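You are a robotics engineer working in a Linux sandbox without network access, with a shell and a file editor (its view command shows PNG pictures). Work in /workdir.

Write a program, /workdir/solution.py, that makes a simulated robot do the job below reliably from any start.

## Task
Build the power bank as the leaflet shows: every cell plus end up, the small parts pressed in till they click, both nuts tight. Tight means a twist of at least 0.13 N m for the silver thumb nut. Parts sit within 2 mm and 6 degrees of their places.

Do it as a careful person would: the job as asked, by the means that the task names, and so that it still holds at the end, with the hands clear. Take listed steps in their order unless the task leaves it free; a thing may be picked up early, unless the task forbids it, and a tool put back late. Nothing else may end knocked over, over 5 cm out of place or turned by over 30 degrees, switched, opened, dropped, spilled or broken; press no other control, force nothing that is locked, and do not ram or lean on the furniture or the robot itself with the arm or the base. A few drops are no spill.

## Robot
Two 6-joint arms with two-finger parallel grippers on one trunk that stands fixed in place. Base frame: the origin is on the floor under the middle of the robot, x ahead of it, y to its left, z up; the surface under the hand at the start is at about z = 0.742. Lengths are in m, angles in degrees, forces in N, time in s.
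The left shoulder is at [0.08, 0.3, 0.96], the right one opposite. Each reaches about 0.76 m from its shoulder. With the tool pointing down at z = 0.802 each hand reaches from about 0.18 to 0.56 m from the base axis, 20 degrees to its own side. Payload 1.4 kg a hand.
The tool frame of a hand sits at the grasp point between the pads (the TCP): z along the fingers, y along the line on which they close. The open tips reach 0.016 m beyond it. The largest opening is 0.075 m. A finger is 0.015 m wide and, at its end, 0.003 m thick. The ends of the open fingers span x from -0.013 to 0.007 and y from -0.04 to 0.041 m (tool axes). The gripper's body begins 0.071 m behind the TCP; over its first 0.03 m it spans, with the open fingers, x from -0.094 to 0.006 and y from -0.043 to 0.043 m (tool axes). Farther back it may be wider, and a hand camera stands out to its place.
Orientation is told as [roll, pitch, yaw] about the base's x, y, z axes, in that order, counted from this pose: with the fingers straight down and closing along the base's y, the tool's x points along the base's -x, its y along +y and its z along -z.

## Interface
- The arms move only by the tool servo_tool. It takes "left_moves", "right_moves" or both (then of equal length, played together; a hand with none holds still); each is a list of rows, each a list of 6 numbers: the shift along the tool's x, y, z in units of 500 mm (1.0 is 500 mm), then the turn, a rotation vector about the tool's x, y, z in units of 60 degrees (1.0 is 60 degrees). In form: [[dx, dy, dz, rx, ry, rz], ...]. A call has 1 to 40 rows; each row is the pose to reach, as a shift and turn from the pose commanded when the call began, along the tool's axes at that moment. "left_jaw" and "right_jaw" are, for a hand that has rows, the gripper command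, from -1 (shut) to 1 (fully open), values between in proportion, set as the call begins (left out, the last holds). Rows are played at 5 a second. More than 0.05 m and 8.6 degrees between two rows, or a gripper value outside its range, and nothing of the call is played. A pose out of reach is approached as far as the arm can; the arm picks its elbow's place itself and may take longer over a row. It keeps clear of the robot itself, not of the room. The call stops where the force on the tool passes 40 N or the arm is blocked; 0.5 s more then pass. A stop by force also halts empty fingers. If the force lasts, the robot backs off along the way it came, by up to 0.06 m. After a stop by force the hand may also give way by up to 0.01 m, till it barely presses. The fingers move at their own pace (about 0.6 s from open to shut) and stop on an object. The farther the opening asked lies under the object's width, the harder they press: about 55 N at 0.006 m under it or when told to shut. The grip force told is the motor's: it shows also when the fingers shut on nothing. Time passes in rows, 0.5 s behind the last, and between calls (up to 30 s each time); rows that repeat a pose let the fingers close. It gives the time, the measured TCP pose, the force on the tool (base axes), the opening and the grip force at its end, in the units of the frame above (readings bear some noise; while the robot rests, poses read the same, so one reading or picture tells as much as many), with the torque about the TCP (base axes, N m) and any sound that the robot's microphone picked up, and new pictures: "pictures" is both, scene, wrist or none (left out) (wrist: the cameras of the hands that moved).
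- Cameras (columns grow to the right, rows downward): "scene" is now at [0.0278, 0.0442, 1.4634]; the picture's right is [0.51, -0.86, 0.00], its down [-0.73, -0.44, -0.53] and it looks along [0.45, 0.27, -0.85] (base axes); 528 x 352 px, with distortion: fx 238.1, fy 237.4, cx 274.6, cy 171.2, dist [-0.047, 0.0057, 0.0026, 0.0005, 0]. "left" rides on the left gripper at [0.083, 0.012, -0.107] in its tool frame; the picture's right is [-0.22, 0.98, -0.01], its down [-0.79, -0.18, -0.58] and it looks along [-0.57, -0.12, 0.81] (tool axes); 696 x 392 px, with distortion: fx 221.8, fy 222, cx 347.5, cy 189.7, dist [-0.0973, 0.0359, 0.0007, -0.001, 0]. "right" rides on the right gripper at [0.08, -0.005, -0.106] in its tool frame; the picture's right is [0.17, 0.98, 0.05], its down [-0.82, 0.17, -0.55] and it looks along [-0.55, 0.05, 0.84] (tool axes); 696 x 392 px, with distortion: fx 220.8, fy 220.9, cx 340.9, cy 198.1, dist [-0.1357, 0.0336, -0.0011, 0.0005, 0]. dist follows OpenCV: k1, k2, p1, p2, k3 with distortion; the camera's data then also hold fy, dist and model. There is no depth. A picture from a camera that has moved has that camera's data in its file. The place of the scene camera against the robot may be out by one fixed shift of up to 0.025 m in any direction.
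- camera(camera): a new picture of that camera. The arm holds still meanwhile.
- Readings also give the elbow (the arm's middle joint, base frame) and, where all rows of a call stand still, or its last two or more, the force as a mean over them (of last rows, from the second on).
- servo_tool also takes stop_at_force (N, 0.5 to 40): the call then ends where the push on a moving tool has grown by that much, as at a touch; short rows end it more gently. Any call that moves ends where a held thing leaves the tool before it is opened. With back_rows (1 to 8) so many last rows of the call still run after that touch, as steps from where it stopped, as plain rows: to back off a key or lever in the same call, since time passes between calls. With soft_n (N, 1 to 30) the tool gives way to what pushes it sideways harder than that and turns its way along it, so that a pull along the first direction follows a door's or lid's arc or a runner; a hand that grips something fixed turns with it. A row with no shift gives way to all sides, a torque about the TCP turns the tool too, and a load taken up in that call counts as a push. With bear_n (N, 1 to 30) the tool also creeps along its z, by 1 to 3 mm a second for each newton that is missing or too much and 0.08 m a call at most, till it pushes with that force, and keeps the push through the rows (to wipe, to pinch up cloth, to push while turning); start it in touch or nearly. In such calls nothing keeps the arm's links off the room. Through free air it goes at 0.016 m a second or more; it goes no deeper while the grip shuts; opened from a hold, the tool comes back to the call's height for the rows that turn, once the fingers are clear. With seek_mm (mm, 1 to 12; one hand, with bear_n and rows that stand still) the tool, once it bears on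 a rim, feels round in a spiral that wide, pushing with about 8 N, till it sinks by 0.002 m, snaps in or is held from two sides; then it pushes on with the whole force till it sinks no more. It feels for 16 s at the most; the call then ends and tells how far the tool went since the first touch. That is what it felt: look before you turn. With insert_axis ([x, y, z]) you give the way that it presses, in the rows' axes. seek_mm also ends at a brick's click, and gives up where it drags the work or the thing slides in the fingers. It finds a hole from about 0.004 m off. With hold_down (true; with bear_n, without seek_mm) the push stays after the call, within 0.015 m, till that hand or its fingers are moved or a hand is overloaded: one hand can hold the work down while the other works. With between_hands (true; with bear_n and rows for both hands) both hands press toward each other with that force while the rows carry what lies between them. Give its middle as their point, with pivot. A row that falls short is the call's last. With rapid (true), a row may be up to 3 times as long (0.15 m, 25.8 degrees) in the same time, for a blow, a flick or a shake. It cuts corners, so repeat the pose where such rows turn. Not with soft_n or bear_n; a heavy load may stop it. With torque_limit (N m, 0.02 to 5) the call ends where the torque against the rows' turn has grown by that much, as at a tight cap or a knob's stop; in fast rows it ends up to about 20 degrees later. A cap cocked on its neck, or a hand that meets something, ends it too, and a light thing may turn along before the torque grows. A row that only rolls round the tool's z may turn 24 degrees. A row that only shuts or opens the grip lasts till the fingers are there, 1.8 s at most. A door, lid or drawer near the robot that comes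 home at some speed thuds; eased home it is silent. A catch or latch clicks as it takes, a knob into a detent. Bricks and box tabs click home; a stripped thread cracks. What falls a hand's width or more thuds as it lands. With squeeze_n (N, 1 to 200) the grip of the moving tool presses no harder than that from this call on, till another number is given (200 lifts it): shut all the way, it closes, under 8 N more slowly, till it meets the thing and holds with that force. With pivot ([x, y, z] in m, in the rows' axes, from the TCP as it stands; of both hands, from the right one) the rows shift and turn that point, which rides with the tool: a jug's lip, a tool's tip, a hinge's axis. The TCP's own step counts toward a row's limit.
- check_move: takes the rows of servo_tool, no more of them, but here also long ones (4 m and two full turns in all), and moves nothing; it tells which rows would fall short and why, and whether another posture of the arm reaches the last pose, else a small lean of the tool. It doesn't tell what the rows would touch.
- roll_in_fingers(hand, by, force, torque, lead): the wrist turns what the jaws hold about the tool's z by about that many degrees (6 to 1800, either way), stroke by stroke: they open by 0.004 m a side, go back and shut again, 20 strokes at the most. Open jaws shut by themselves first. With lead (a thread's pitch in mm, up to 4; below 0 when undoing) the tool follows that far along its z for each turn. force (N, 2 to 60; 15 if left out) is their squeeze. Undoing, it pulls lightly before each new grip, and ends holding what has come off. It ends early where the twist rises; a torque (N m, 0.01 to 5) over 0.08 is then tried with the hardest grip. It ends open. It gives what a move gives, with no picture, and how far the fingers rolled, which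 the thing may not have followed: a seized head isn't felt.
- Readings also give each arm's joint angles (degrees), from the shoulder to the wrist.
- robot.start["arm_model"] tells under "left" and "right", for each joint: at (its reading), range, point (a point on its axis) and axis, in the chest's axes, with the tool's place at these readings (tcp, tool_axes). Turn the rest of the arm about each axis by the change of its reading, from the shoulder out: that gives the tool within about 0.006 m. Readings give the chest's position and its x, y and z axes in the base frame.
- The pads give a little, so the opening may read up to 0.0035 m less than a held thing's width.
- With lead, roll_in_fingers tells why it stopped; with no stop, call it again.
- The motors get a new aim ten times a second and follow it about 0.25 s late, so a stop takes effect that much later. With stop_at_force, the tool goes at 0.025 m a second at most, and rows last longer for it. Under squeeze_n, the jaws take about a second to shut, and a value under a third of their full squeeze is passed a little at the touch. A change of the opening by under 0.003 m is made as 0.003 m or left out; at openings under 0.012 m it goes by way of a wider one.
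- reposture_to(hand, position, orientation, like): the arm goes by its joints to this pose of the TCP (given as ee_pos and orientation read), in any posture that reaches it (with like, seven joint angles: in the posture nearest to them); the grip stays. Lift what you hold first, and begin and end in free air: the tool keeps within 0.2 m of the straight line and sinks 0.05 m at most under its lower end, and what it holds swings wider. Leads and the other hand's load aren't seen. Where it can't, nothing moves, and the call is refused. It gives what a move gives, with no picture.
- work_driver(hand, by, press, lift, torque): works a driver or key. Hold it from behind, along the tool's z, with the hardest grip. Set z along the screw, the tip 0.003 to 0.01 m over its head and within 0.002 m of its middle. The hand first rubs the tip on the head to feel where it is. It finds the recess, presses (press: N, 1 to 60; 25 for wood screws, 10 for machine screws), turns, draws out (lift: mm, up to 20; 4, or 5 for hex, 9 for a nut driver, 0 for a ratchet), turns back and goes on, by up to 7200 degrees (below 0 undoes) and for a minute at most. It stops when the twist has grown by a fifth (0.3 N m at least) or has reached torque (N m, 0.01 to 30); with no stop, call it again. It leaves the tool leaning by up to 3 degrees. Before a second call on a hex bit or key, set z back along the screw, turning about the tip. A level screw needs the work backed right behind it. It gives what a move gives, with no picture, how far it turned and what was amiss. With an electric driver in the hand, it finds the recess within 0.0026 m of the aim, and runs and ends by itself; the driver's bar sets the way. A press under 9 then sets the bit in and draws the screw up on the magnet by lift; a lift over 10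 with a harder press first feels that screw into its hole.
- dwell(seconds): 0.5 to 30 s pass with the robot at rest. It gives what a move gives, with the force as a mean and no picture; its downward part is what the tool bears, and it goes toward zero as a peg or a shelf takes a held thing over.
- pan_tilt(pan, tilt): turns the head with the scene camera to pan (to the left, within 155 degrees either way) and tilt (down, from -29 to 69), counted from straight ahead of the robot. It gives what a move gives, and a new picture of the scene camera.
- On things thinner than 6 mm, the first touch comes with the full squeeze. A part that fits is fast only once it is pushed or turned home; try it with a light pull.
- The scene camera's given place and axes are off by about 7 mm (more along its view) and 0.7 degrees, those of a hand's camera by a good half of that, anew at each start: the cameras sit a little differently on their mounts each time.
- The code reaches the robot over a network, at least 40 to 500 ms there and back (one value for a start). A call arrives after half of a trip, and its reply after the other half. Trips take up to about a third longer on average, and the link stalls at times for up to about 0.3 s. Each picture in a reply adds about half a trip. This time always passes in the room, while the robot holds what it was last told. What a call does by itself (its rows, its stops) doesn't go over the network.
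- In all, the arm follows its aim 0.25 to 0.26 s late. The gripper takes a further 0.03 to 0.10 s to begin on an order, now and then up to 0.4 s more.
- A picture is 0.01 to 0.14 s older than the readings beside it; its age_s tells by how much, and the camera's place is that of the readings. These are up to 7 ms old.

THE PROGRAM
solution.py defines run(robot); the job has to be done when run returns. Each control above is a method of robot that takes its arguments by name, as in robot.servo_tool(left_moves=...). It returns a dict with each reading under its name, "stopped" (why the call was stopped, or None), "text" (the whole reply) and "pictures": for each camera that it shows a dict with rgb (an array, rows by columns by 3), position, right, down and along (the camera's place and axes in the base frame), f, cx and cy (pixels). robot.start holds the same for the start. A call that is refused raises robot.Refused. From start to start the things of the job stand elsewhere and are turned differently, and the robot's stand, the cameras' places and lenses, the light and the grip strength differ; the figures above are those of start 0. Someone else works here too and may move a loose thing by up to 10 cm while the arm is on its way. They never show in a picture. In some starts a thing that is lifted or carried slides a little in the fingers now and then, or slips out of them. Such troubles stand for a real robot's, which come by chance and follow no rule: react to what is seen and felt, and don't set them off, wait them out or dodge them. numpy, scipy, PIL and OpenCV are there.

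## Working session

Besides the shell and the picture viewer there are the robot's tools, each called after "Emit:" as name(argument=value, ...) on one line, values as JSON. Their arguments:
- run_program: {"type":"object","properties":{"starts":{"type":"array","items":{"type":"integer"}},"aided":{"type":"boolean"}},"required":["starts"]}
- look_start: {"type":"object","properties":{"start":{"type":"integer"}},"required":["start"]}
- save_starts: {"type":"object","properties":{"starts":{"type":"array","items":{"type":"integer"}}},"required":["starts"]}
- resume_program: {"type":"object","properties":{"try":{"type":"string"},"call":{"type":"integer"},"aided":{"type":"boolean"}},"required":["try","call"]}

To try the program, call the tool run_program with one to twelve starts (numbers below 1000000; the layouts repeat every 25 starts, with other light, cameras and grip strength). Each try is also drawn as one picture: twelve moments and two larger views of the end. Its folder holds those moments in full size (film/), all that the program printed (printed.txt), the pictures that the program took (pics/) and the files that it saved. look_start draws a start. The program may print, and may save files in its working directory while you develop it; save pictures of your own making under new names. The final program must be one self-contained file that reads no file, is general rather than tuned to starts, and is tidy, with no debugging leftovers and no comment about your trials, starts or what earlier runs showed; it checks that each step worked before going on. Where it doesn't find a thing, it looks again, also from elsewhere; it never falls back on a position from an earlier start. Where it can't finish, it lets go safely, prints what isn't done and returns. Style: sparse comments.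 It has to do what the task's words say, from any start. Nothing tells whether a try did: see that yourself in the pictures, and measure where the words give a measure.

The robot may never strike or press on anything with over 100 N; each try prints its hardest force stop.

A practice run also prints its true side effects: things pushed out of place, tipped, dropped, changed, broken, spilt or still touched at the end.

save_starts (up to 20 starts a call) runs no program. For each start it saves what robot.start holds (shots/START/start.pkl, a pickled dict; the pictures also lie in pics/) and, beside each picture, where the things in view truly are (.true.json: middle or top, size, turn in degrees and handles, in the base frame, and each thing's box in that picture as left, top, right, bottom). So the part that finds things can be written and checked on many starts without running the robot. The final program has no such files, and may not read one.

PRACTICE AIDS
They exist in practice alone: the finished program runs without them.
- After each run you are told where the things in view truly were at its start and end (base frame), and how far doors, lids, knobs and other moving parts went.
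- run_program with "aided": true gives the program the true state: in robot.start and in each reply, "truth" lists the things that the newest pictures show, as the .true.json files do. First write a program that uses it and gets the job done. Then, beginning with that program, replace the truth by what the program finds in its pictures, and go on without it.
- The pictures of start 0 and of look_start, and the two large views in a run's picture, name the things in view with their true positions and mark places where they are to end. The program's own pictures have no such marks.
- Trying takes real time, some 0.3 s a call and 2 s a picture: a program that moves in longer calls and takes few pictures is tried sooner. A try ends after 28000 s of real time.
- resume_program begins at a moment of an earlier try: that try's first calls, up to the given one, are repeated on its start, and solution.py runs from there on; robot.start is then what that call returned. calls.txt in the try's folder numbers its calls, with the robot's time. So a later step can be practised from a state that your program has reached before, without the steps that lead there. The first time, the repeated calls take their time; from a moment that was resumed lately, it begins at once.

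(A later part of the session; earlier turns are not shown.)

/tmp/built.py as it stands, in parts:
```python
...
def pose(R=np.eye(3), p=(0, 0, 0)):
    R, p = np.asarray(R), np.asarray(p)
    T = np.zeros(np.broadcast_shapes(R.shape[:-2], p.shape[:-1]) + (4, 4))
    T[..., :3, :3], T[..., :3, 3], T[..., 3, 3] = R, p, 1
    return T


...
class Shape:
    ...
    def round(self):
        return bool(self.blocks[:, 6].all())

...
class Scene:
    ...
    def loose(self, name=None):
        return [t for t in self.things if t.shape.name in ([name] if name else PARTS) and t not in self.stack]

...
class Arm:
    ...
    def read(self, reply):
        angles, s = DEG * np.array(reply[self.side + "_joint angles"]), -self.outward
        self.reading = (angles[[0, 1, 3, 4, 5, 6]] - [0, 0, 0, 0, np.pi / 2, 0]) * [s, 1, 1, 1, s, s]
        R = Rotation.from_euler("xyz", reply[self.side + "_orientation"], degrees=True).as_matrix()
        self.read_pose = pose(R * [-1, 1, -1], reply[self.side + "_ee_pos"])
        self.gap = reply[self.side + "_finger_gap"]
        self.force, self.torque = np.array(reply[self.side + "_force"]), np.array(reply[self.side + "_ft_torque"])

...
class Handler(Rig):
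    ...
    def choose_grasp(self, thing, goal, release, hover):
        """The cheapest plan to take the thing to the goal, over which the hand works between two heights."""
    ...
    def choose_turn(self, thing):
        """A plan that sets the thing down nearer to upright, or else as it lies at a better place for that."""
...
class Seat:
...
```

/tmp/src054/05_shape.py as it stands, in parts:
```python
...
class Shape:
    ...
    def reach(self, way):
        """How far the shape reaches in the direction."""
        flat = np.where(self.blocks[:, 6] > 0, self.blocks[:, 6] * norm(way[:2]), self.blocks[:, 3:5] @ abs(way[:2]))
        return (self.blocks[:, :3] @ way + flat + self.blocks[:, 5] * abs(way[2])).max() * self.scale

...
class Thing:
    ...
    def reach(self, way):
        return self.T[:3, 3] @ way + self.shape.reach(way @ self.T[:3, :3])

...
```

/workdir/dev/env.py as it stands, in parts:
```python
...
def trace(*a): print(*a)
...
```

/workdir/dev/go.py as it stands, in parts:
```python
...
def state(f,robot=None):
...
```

Emit:
run_program(starts=[400,402,403,405,406,408,410,411,412,419,422,423], aided=true)

```text
start 400: the program ran to its end; ended at 2745 s after 1082 calls; force stops 0; side effects: none; picture: runs/054_start400/film.png
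truly, at the start (base frame, m): pink round cell middle [0.352, 0.479, 0.772], turned -164.0 degrees; pink round cell middle [0.628, 0.405, 0.772], turned -110.0 degrees; pink round cell middle [0.41, 0.459, 0.777], turned -52.0 degrees; pink round cell middle [0.336, 0.253, 0.772], turned -50.0 degrees; green round cell middle [0.456, 0.472, 0.777], turned -120.0 degrees; green round cell middle [0.527, 0.318, 0.772], turned 95.0 degrees; green round cell middle [0.273, 0.509, 0.772], turned 155.0 degrees; green round cell middle [0.423, 0.414, 0.777], turned -56.0 degrees; teal case sleeve middle [0.583, 0.472, 0.775], turned -2.0 degrees; yellow contact plate middle [0.574, 0.048, 0.756], turned -74.0 degrees; black top plate middle [0.616, 0.225, 0.755], turned -63.0 degrees; blue charge board middle [0.503, 0.068, 0.756], turned 88.0 degrees; white port block middle [0.703, 0.037, 0.749], turned -147.0 degrees; square lamp chip middle [0.522, -0.065, 0.756], turned 122.0 degrees; silver thumb nut middle [0.388, 0.141, 0.748], turned 63.0 degrees; silver thumb nut middle [0.366, 0.198, 0.748], turned -158.0 degrees
truly, at the end (base frame, m): teal case sleeve middle [0.458, 0.223, 0.797], turned -86.0 degrees; black top plate middle [0.458, 0.223, 0.833], turned -86.0 degrees; white port block middle [0.46, 0.201, 0.829], turned 95.0 degrees; silver thumb nut middle [0.455, 0.269, 0.842], turned -3.0 degrees; silver thumb nut middle [0.461, 0.177, 0.842], turned -97.0 degrees; white lamp dome middle [0.458, 0.225, 0.839], turned -123.0 degrees; red push button middle [0.456, 0.248, 0.837], turned -64.0 degrees; black rubber bed middle [0.451, -0.325, 0.756], turned 133.0 degrees; gold phone body middle [0.516, -0.263, 0.758], turned 133.0 degrees; wooden cell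 block middle [0.439, 0.443, 0.75], turned -74.0 degrees; grey parts mat middle [0.516, -0.263, 0.748], turned -137.0 degrees; new phone screen middle [0.582, -0.202, 0.755], turned 133.0 degrees; black cell base middle [0.458, 0.223, 0.796], turned -86.0 degrees
built 18

start 402: the program ran to its end; ended at 5225 s after 1848 calls; force stops 0; side effects: none; picture: runs/054_start402/film.png
truly, at the start (base frame, m): pink round cell middle [0.579, 0.262, 0.77], turned -67.0 degrees; pink round cell middle [0.526, 0.172, 0.77], turned 69.0 degrees; pink round cell middle [0.396, 0.24, 0.765], turned -170.0 degrees; pink round cell middle [0.605, 0.307, 0.77], turned -25.0 degrees; green round cell middle [0.481, 0.198, 0.77], turned -76.0 degrees; green round cell middle [0.507, 0.243, 0.77], turned -180.0 degrees; green round cell middle [0.493, 0.307, 0.765], turned 133.0 degrees; green round cell middle [0.553, 0.217, 0.77], turned 55.0 degrees; teal case sleeve middle [0.671, 0.271, 0.768], turned 60.0 degrees; yellow contact plate middle [0.569, -0.159, 0.746], turned 90.0 degrees; black top plate middle [0.648, 0.093, 0.746], turned 121.0 degrees; blue charge board middle [0.494, -0.126, 0.746], turned -107.0 degrees; white port block middle [0.506, -0.289, 0.742], turned -125.0 degrees; square lamp chip middle [0.486, -0.254, 0.746], turned 101.0 degrees; silver thumb nut middle [0.555, 0.13, 0.738], turned -19.0 degrees; silver thumb nut middle [0.466, -0.203, 0.742], turned 91.0 degrees
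truly, at the end (base frame, m): teal case sleeve middle [0.488, 0.043, 0.793], turned -105.0 degrees; black top plate middle [0.488, 0.044, 0.832], turned -105.0 degrees; blue charge board middle [0.489, 0.044, 0.819], turned -105.0 degrees; white port block middle [0.482, 0.019, 0.827], turned -106.0 degrees; silver thumb nut middle [0.475, -0.006, 0.842], turned -45.0 degrees; silver thumb nut middle [0.502, 0.093, 0.842], turned 69.0 degrees; white lamp dome middle [0.489, 0.046, 0.839], turned 55.0 degrees; red push button middle [0.495, 0.07, 0.837], turned 152.0 degrees; gold phone body middle [0.392, -0.426, 0.747], turned 168.0 degrees; new phone screen middle [0.409, -0.342, 0.745], turned 168.0 degrees; grey parts mat middle [0.392, -0.426, 0.737], turned -102.0 degrees; black rubber bed middle [0.374, -0.509, 0.746], turned 168.0 degrees; wooden cell block middle [0.487, 0.263, 0.74], turned -102.0 degrees; blue parts mat middle [0.503, -0.182, 0.737], turned -95.0 degrees
built 18

start 403: the program ran to its end; ended at 4322 s after 1481 calls; force stops 0; side effects: none; picture: runs/054_start403/film.png
truly, at the start (base frame, m): pink round cell middle [0.544, 0.504, 0.782], turned -107.0 degrees; pink round cell middle [0.536, 0.28, 0.787], turned 163.0 degrees; pink round cell middle [0.331, 0.328, 0.782], turned 155.0 degrees; pink round cell middle [0.419, 0.228, 0.757], turned -86.0 degrees; green round cell middle [0.532, 0.385, 0.787], turned 33.0 degrees; green round cell middle [0.534, 0.333, 0.787], turned 89.0 degrees; green round cell middle [0.415, 0.485, 0.782], turned 17.0 degrees; green round cell middle [0.287, 0.263, 0.782], turned -122.0 degrees; teal case sleeve middle [0.64, 0.39, 0.784], turned -97.0 degrees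; yellow contact plate middle [0.614, -0.047, 0.761], turned 91.0 degrees; black top plate middle [0.622, 0.209, 0.762], turned -90.0 degrees; blue charge board middle [0.544, -0.015, 0.761], turned 86.0 degrees; white port block middle [0.353, 0.076, 0.755], turned -72.0 degrees; square lamp chip middle [0.553, -0.157, 0.761], turned -106.0 degrees; silver thumb nut middle [0.667, -0.003, 0.754], turned -139.0 degrees; silver thumb nut middle [0.396, 0.139, 0.754], turned 143.0 degrees
truly, at the end (base frame, m): teal case sleeve middle [0.504, 0.138, 0.809], turned 90.0 degrees; black top plate middle [0.503, 0.138, 0.849], turned -89.0 degrees; white port block middle [0.504, 0.114, 0.844], turned -89.0 degrees; silver thumb nut middle [0.504, 0.087, 0.859], turned -164.0 degrees; silver thumb nut middle [0.503, 0.19, 0.859], turned -18.0 degrees; white lamp dome middle [0.503, 0.14, 0.856], turned 167.0 degrees; red push button middle [0.503, 0.165, 0.854], turned 165.0 degrees; gold phone body middle [0.531, -0.344, 0.762], turned -179.0 degrees; grey parts mat middle [0.531, -0.344, 0.753], turned -89.0 degrees; new phone screen middle [0.53, -0.248, 0.76], turned -179.0 degrees; wooden cell block middle [0.498, 0.359, 0.756], turned -92.0 degrees; black rubber bed middle [0.532, -0.44, 0.761], turned -179.0 degrees; black cell base middle [0.504, 0.139, 0.807], turned -89.0 degrees
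built 18

start 405: the program ran to its end; ended at 2257 s after 742 calls; force stops 0; side effects: none; picture: runs/054_start405/film.png
truly, at the start (base frame, m): pink round cell middle [0.484, 0.38, 0.768], turned 66.0 degrees; pink round cell middle [0.53, 0.388, 0.768], turned -63.0 degrees; pink round cell middle [0.545, 0.295, 0.768], turned 139.0 degrees; pink round cell middle [0.491, 0.334, 0.768], turned 60.0 degrees; green round cell middle [0.538, 0.341, 0.768], turned -35.0 degrees; green round cell middle [0.523, 0.434, 0.768], turned 24.0 degrees; green round cell middle [0.322, 0.285, 0.763], turned -8.0 degrees; green round cell middle [0.499, 0.287, 0.768], turned 37.0 degrees; teal case sleeve middle [0.621, 0.351, 0.765], turned 104.0 degrees; yellow contact plate middle [0.704, -0.018, 0.746], turned -93.0 degrees; black top plate middle [0.671, 0.168, 0.746], turned -70.0 degrees; blue charge board middle [0.63, -0.017, 0.746], turned 122.0 degrees; white port block middle [0.426, 0.042, 0.74], turned -10.0 degrees; silver thumb nut middle [0.538, 0.223, 0.74], turned 80.0 degrees; silver thumb nut middle [0.54, -0.015, 0.743], turned -93.0 degrees; white lamp dome middle [0.543, -0.158, 0.741], turned -116.0 degrees
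truly, at the end (base frame, m): pink round cell middle [0.551, 0.108, 0.774], turned 138.0 degrees; green round cell middle [0.528, 0.123, 0.774], turned -37.0 degrees; green round cell middle [0.524, 0.142, 0.774], turned -67.0 degrees; green round cell middle [0.532, 0.104, 0.774], turned 49.0 degrees; green round cell middle [0.519, 0.161, 0.774], turned -177.0 degrees; teal case sleeve middle [0.621, 0.351, 0.765], turned 104.0 degrees; yellow contact plate middle [0.535, 0.135, 0.808], turned -78.0 degrees; black top plate middle [0.671, 0.168, 0.746], turned -70.0 degrees; blue charge board middle [0.346, 0.04, 0.735], turned 175.0 degrees; white port block middle [0.426, 0.042, 0.74], turned -10.0 degrees; square lamp chip middle [0.656, -0.141, 0.746], turned -74.0 degrees; silver thumb nut middle [0.538, 0.223, 0.74], turned 80.0 degrees; silver thumb nut middle [0.532, -0.014, 0.743], turned -93.0 degrees; white lamp dome middle [0.543, -0.158, 0.741], turned -116.0 degrees; wooden cell block middle [0.51, 0.361, 0.74], turned -80.0 degrees; new phone screen middle [0.635, -0.257, 0.746], turned -170.0 degrees
FAIL 9 charge board no hand can take the charge board

start 406: the program ran to its end; ended at 3643 s after 1203 calls; force stops 0; side effects: none; picture: runs/054_start406/film.png
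truly, at the start (base frame, m): pink round cell middle [0.478, 0.394, 0.781], turned 12.0 degrees; pink round cell middle [0.431, 0.395, 0.781], turned 27.0 degrees; pink round cell middle [0.43, 0.301, 0.781], turned 78.0 degrees; pink round cell middle [0.461, 0.194, 0.776], turned -85.0 degrees; green round cell middle [0.477, 0.347, 0.781], turned -38.0 degrees; green round cell middle [0.43, 0.348, 0.781], turned 71.0 degrees; green round cell middle [0.476, 0.3, 0.781], turned 63.0 degrees; green round cell middle [0.476, 0.254, 0.781], turned 156.0 degrees; teal case sleeve middle [0.593, 0.325, 0.779], turned 98.0 degrees; yellow contact plate middle [0.686, -0.089, 0.761], turned 102.0 degrees; black top plate middle [0.651, 0.104, 0.761], turned 100.0 degrees; blue charge board middle [0.608, -0.073, 0.761], turned 85.0 degrees; white port block middle [0.417, -0.034, 0.753], turned -38.0 degrees; square lamp chip middle [0.628, -0.199, 0.761], turned 97.0 degrees; silver thumb nut middle [0.438, 0.091, 0.752], turned 61.0 degrees; white lamp dome middle [0.483, -0.131, 0.755], turned 29.0 degrees
truly, at the end (base frame, m): teal case sleeve middle [0.534, 0.086, 0.801], turned 102.0 degrees; black top plate middle [0.535, 0.087, 0.837], turned -78.0 degrees; blue charge board middle [0.534, 0.086, 0.825], turned -78.0 degrees; white port block middle [0.539, 0.064, 0.832], turned -79.0 degrees; square lamp chip middle [0.534, 0.088, 0.828], turned 102.0 degrees; silver thumb nut middle [0.525, 0.131, 0.846], turned 19.0 degrees; silver thumb nut middle [0.751, -0.061, 0.755], turned 112.0 degrees; white lamp dome middle [0.483, -0.131, 0.755], turned 29.0 degrees; red push button middle [0.457, 0.023, 0.753], turned 60.0 degrees; wooden cell block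 middle [0.438, 0.321, 0.754], turned -90.0 degrees; new phone screen middle [0.631, -0.295, 0.759], turned -169.0 degrees; gold phone body middle [0.649, -0.39, 0.762], turned -169.0 degrees; grey parts mat middle [0.649, -0.39, 0.752], turned -79.0 degrees; blue parts mat middle [0.603, -0.148, 0.752], turned -89.0 degrees
FAIL 15 nut no hand can take the nut

start 408: the program ran to its end; ended at 3161 s after 1132 calls; force stops 0; side effects: none; picture: runs/054_start408/film.png
truly, at the start (base frame, m): pink round cell middle [0.51, 0.075, 0.782], turned -61.0 degrees; pink round cell middle [0.47, 0.046, 0.782], turned 116.0 degrees; pink round cell middle [0.481, 0.116, 0.782], turned -127.0 degrees; pink round cell middle [0.43, 0.017, 0.782], turned 120.0 degrees; green round cell middle [0.551, 0.105, 0.782], turned 103.0 degrees; green round cell middle [0.4, 0.057, 0.782], turned 96.0 degrees; green round cell middle [0.661, 0.178, 0.777], turned -135.0 degrees; green round cell middle [0.441, 0.086, 0.782], turned -55.0 degrees; teal case sleeve middle [0.647, 0.036, 0.78], turned -39.0 degrees; yellow contact plate middle [0.448, -0.35, 0.758], turned 30.0 degrees; black top plate middle [0.598, -0.185, 0.759], turned -141.0 degrees; blue charge board middle [0.4, -0.287, 0.758], turned -132.0 degrees; white port block middle [0.27, -0.231, 0.752], turned 150.0 degrees; square lamp chip middle [0.331, -0.384, 0.758], turned 53.0 degrees; silver thumb nut middle [0.374, 0.0, 0.751], turned 23.0 degrees; silver thumb nut middle [0.391, -0.139, 0.751], turned 63.0 degrees
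truly, at the end (base frame, m): teal case sleeve middle [0.481, -0.138, 0.803], turned -129.0 degrees; black top plate middle [0.482, -0.138, 0.841], turned -129.0 degrees; white port block middle [0.466, -0.156, 0.836], turned 51.0 degrees; silver thumb nut middle [0.512, -0.099, 0.851], turned 82.0 degrees; silver thumb nut middle [0.451, -0.176, 0.851], turned 128.0 degrees; white lamp dome middle [0.483, -0.136, 0.848], turned -38.0 degrees; red push button middle [0.498, -0.117, 0.845], turned 63.0 degrees; new phone screen middle [0.255, -0.453, 0.758], turned 147.0 degrees; gold phone body middle [0.202, -0.535, 0.76], turned 147.0 degrees; grey parts mat middle [0.202, -0.535, 0.75], turned -123.0 degrees; blue parts mat middle [0.382, -0.335, 0.75], turned -127.0 degrees; black rubber bed middle [0.149, -0.617, 0.758], turned 147.0 degrees; wooden cell block middle [0.471, 0.077, 0.753], turned -143.0 degrees; black cell base middle [0.481, -0.137, 0.802], turned -129.0 degrees
built 18

start 410: the program ran to its end; ended at 6811 s after 2435 calls; force stops 0; side effects: none; picture: runs/054_start410/film.png
truly, at the start (base frame, m): pink round cell middle [0.523, 0.34, 0.78], turned -34.0 degrees; pink round cell middle [0.493, 0.303, 0.78], turned -143.0 degrees; pink round cell middle [0.597, 0.28, 0.78], turned -156.0 degrees; pink round cell middle [0.53, 0.273, 0.78], turned -83.0 degrees; green round cell middle [0.487, 0.37, 0.78], turned -31.0 degrees; green round cell middle [0.56, 0.31, 0.78], turned -18.0 degrees; green round cell middle [0.305, 0.287, 0.776], turned 53.0 degrees; green round cell middle [0.567, 0.243, 0.78], turned 11.0 degrees; teal case sleeve middle [0.467, 0.495, 0.778], turned -156.0 degrees;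 yellow contact plate middle [0.648, -0.065, 0.758], turned 112.0 degrees; black top plate middle [0.613, 0.131, 0.758], turned 87.0 degrees; blue charge board middle [0.573, -0.032, 0.758], turned 90.0 degrees; white port block middle [0.394, 0.101, 0.752], turned -67.0 degrees; square lamp chip middle [0.575, -0.183, 0.758], turned -91.0 degrees; silver thumb nut middle [0.516, -0.128, 0.755], turned 11.0 degrees; silver thumb nut middle [0.428, -0.281, 0.751], turned -145.0 degrees
truly, at the end (base frame, m): teal case sleeve middle [0.514, 0.106, 0.801], turned 99.0 degrees; black top plate middle [0.515, 0.106, 0.836], turned -81.0 degrees; white port block middle [0.518, 0.084, 0.832], turned -82.0 degrees; silver thumb nut middle [0.507, 0.152, 0.845], turned 11.0 degrees; silver thumb nut middle [0.522, 0.061, 0.845], turned 137.0 degrees; white lamp dome middle [0.515, 0.108, 0.842], turned 67.0 degrees; red push button middle [0.511, 0.13, 0.84], turned -70.0 degrees; wooden cell block middle [0.503, 0.314, 0.753], turned -41.0 degrees; new phone screen middle [0.603, -0.291, 0.757], turned -173.0 degrees; gold phone body middle [0.614, -0.38, 0.759], turned -173.0 degrees; grey parts mat middle [0.614, -0.38, 0.75], turned -83.0 degrees; black rubber bed middle [0.626, -0.468, 0.758], turned -173.0 degrees; blue parts mat middle [0.581, -0.096, 0.75], turned -85.0 degrees
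CAP 17

start 411: the program ran to its end; ended at 2681 s after 1039 calls; force stops 0; side effects: none; picture: runs/054_start411/film.png
truly, at the start (base frame, m): pink round cell middle [0.689, 0.167, 0.78], turned -104.0 degrees; pink round cell middle [0.565, 0.022, 0.785], turned -107.0 degrees; pink round cell middle [0.576, 0.092, 0.785], turned 159.0 degrees; pink round cell middle [0.474, -0.026, 0.78], turned -69.0 degrees; green round cell middle [0.605, 0.051, 0.785], turned 9.0 degrees; green round cell middle [0.396, -0.015, 0.78], turned -150.0 degrees; green round cell middle [0.58, 0.147, 0.78], turned 60.0 degrees; green round cell middle [0.461, 0.08, 0.78], turned 152.0 degrees; teal case sleeve middle [0.738, 0.045, 0.782], turned -139.0 degrees; yellow contact plate middle [0.431, -0.346, 0.762], turned -123.0 degrees; black top plate middle [0.564, -0.175, 0.761], turned -123.0 degrees; blue charge board middle [0.391, -0.292, 0.762], turned 44.0 degrees; white port block middle [0.323, -0.143, 0.755], turned 160.0 degrees; square lamp chip middle [0.328, -0.404, 0.762], turned 63.0 degrees; silver thumb nut middle [0.366, -0.418, 0.758], turned 72.0 degrees; silver thumb nut middle [0.375, -0.485, 0.754], turned 55.0 degrees
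truly, at the end (base frame, m): teal case sleeve middle [0.459, -0.127, 0.806], turned -124.0 degrees; black top plate middle [0.459, -0.127, 0.844], turned -124.0 degrees; white port block middle [0.445, -0.147, 0.839], turned -125.0 degrees; silver thumb nut middle [0.486, -0.087, 0.853], turned -172.0 degrees; silver thumb nut middle [0.431, -0.167, 0.853], turned -142.0 degrees; white lamp dome middle [0.46, -0.125, 0.85], turned 29.0 degrees; red push button middle [0.474, -0.106, 0.848], turned 156.0 degrees; new phone screen middle [0.252, -0.454, 0.761], turned 152.0 degrees; blue parts mat middle [0.372, -0.341, 0.753], turned -120.0 degrees; gold phone body middle [0.208, -0.537, 0.763], turned 152.0 degrees; grey parts mat middle [0.208, -0.537, 0.753], turned -118.0 degrees; black rubber bed middle [0.163, -0.62, 0.762], turned 152.0 degrees; black cell base middle [0.459, -0.127, 0.804], turned -124.0 degrees; small blue mat middle [0.56, -0.179, 0.753], turned -143.0 degrees; wooden cell block middle [0.568, 0.057, 0.756], turned -143.0 degrees
built 18

start 412: the program ran to its end; ended at 5170 s after 1674 calls; force stops 0; side effects: none; picture: runs/054_start412/film.png
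truly, at the start (base frame, m): pink round cell middle [0.402, 0.165, 0.78], turned -95.0 degrees; pink round cell middle [0.438, 0.266, 0.78], turned -54.0 degrees; pink round cell middle [0.472, 0.232, 0.78], turned 102.0 degrees; pink round cell middle [0.369, 0.2, 0.78], turned 26.0 degrees; green round cell middle [0.437, 0.198, 0.78], turned 165.0 degrees; green round cell middle [0.63, 0.086, 0.775], turned 65.0 degrees; green round cell middle [0.404, 0.233, 0.78], turned 18.0 degrees; green round cell middle [0.334, 0.166, 0.78], turned -17.0 degrees; teal case sleeve middle [0.616, 0.164, 0.778], turned 156.0 degrees; yellow contact plate middle [0.648, -0.218, 0.757], turned 94.0 degrees; black top plate middle [0.659, -0.024, 0.757], turned 98.0 degrees; blue charge board middle [0.576, -0.186, 0.757], turned -75.0 degrees; white port block middle [0.444, -0.079, 0.751], turned 91.0 degrees; square lamp chip middle [0.578, -0.324, 0.757], turned -97.0 degrees; silver thumb nut middle [0.633, -0.304, 0.754], turned -162.0 degrees; silver thumb nut middle [0.674, -0.328, 0.754], turned -106.0 degrees
truly, at the end (base frame, m): teal case sleeve middle [0.515, -0.006, 0.801], turned 87.0 degrees; black top plate middle [0.515, -0.007, 0.837], turned -93.0 degrees; white port block middle [0.514, -0.029, 0.833], turned 88.0 degrees; silver thumb nut middle [0.518, 0.04, 0.846], turned 64.0 degrees; silver thumb nut middle [0.513, -0.054, 0.846], turned 77.0 degrees; white lamp dome middle [0.515, -0.005, 0.843], turned 11.0 degrees; red push button middle [0.516, 0.018, 0.841], turned -147.0 degrees; new phone screen middle [0.444, -0.435, 0.757], turned -134.0 degrees; wooden cell block middle [0.4, 0.198, 0.752], turned -135.0 degrees; gold phone body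 middle [0.505, -0.494, 0.759], turned -134.0 degrees; grey parts mat middle [0.505, -0.494, 0.75], turned -44.0 degrees; black rubber bed middle [0.565, -0.553, 0.758], turned -134.0 degrees; blue parts mat middle [0.588, -0.243, 0.749], turned -87.0 degrees
built 18

start 419: the program ran to its end; ended at 3444 s after 1327 calls; force stops 0; side effects: none; picture: runs/054_start419/film.png
truly, at the start (base frame, m): pink round cell middle [0.573, 0.448, 0.763], turned 47.0 degrees; pink round cell middle [0.387, 0.525, 0.768], turned 100.0 degrees; pink round cell middle [0.397, 0.478, 0.768], turned 87.0 degrees; pink round cell middle [0.554, 0.355, 0.763], turned 158.0 degrees; green round cell middle [0.443, 0.489, 0.768], turned 23.0 degrees; green round cell middle [0.454, 0.442, 0.768], turned -125.0 degrees; green round cell middle [0.464, 0.396, 0.768], turned -146.0 degrees; green round cell middle [0.407, 0.432, 0.768], turned 60.0 degrees; teal case sleeve middle [0.321, 0.302, 0.766], turned 98.0 degrees; yellow contact plate middle [0.617, 0.058, 0.747], turned 104.0 degrees; black top plate middle [0.588, 0.242, 0.747], turned -75.0 degrees; blue charge board middle [0.55, 0.077, 0.747], turned -73.0 degrees; white port block middle [0.691, 0.053, 0.741], turned 101.0 degrees; square lamp chip middle [0.561, -0.061, 0.747], turned 64.0 degrees; silver thumb nut middle [0.393, 0.189, 0.739], turned -169.0 degrees; silver thumb nut middle [0.413, 0.08, 0.739], turned 23.0 degrees
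truly, at the end (base frame, m): teal case sleeve middle [0.496, 0.248, 0.788], turned -86.0 degrees; black top plate middle [0.496, 0.248, 0.824], turned -86.0 degrees; white port block middle [0.499, 0.224, 0.82], turned 93.0 degrees; silver thumb nut middle [0.5, 0.201, 0.833], turned 168.0 degrees; silver thumb nut middle [0.493, 0.294, 0.833], turned 18.0 degrees; white lamp dome middle [0.496, 0.249, 0.83], turned -160.0 degrees; red push button middle [0.494, 0.272, 0.828], turned -52.0 degrees; wooden cell block middle [0.425, 0.461, 0.74], turned -77.0 degrees; black rubber bed middle [0.56, -0.324, 0.746], turned -176.0 degrees; gold phone body middle [0.553, -0.233, 0.748], turned -176.0 degrees; grey parts mat middle [0.553, -0.233, 0.738], turned -86.0 degrees; new phone screen middle [0.547, -0.142, 0.745], turned -176.0 degrees; black cell base middle [0.497, 0.248, 0.787], turned -86.0 degrees
built 18

start 422: the program ran to its end; ended at 3109 s after 1201 calls; force stops 0; side effects: none; picture: runs/054_start422/film.png
truly, at the start (base frame, m): pink round cell middle [0.66, 0.33, 0.771], turned 110.0 degrees; pink round cell middle [0.467, 0.235, 0.777], turned -125.0 degrees; pink round cell middle [0.493, 0.282, 0.777], turned 165.0 degrees; pink round cell middle [0.363, 0.131, 0.771], turned -22.0 degrees; green round cell middle [0.539, 0.256, 0.777], turned 59.0 degrees; green round cell middle [0.572, 0.176, 0.771], turned 151.0 degrees; green round cell middle [0.338, 0.341, 0.771], turned -3.0 degrees; green round cell middle [0.513, 0.209, 0.777], turned -124.0 degrees; teal case sleeve middle [0.651, 0.232, 0.774], turned 53.0 degrees; yellow contact plate middle [0.517, -0.185, 0.75], turned -110.0 degrees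; black top plate middle [0.616, 0.057, 0.752], turned -96.0 degrees; blue charge board middle [0.468, -0.131, 0.75], turned -104.0 degrees; white port block middle [0.385, -0.015, 0.745], turned -44.0 degrees; square lamp chip middle [0.416, -0.248, 0.75], turned -143.0 degrees; silver thumb nut middle [0.439, -0.12, 0.747], turned -68.0 degrees; silver thumb nut middle [0.306, -0.237, 0.744], turned -47.0 degrees
truly, at the end (base frame, m): teal case sleeve middle [0.468, 0.044, 0.799], turned -103.0 degrees; black top plate middle [0.468, 0.044, 0.84], turned -103.0 degrees; blue charge board middle [0.469, 0.044, 0.826], turned -103.0 degrees; white port block middle [0.463, 0.019, 0.835], turned 76.0 degrees; silver thumb nut middle [0.457, -0.007, 0.85], turned 1.0 degrees; silver thumb nut middle [0.48, 0.094, 0.85], turned -23.0 degrees; white lamp dome middle [0.469, 0.046, 0.846], turned 173.0 degrees; red push button middle [0.475, 0.071, 0.844], turned -35.0 degrees; gold phone body middle [0.382, -0.44, 0.752], turned 145.0 degrees; new phone screen middle [0.431, -0.37, 0.75], turned 145.0 degrees; grey parts mat middle [0.382, -0.44, 0.742], turned -125.0 degrees; black rubber bed middle [0.333, -0.511, 0.75], turned 145.0 degrees; blue parts mat middle [0.457, -0.183, 0.742], turned -110.0 degrees; wooden cell block middle [0.502, 0.246, 0.746], turned -119.0 degrees
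built 18

start 423: the program ran to its end; ended at 5511 s after 2075 calls; force stops 0; side effects: none; picture: runs/054_start423/film.png
truly, at the start (base frame, m): pink round cell middle [0.457, 0.419, 0.781], turned -36.0 degrees; pink round cell middle [0.502, 0.436, 0.781], turned -38.0 degrees; pink round cell middle [0.474, 0.373, 0.781], turned -105.0 degrees; pink round cell middle [0.537, 0.345, 0.781], turned -87.0 degrees; green round cell middle [0.509, 0.282, 0.781], turned 118.0 degrees; green round cell middle [0.451, 0.209, 0.777], turned 60.0 degrees; green round cell middle [0.52, 0.391, 0.781], turned -79.0 degrees; green round cell middle [0.357, 0.238, 0.777], turned -91.0 degrees; teal case sleeve middle [0.661, 0.301, 0.779], turned -100.0 degrees; yellow contact plate middle [0.639, -0.079, 0.759], turned -69.0 degrees; black top plate middle [0.681, 0.142, 0.758], turned 75.0 degrees; blue charge board middle [0.571, -0.051, 0.759], turned 115.0 degrees; white port block middle [0.438, 0.088, 0.752], turned -24.0 degrees; square lamp chip middle [0.573, -0.191, 0.759], turned -64.0 degrees; silver thumb nut middle [0.727, -0.187, 0.751], turned 13.0 degrees; silver thumb nut middle [0.473, -0.01, 0.751], turned 171.0 degrees
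truly, at the end (base frame, m): teal case sleeve middle [0.54, 0.106, 0.802], turned 95.0 degrees; black top plate middle [0.54, 0.107, 0.84], turned -84.0 degrees; white port block middle [0.542, 0.083, 0.835], turned 95.0 degrees; silver thumb nut middle [0.544, 0.059, 0.849], turned -108.0 degrees; silver thumb nut middle [0.536, 0.154, 0.849], turned 18.0 degrees; white lamp dome middle [0.539, 0.109, 0.846], turned 64.0 degrees; red push button middle [0.537, 0.132, 0.844], turned 24.0 degrees; wooden cell block middle [0.501, 0.358, 0.753], turned -66.0 degrees; gold phone body middle [0.598, -0.375, 0.759], turned 180.0 degrees; new phone screen middle [0.599, -0.28, 0.757], turned 180.0 degrees; grey parts mat middle [0.598, -0.375, 0.75], turned -90.0 degrees; black rubber bed middle [0.598, -0.47, 0.757], turned 180.0 degrees
built 18
```

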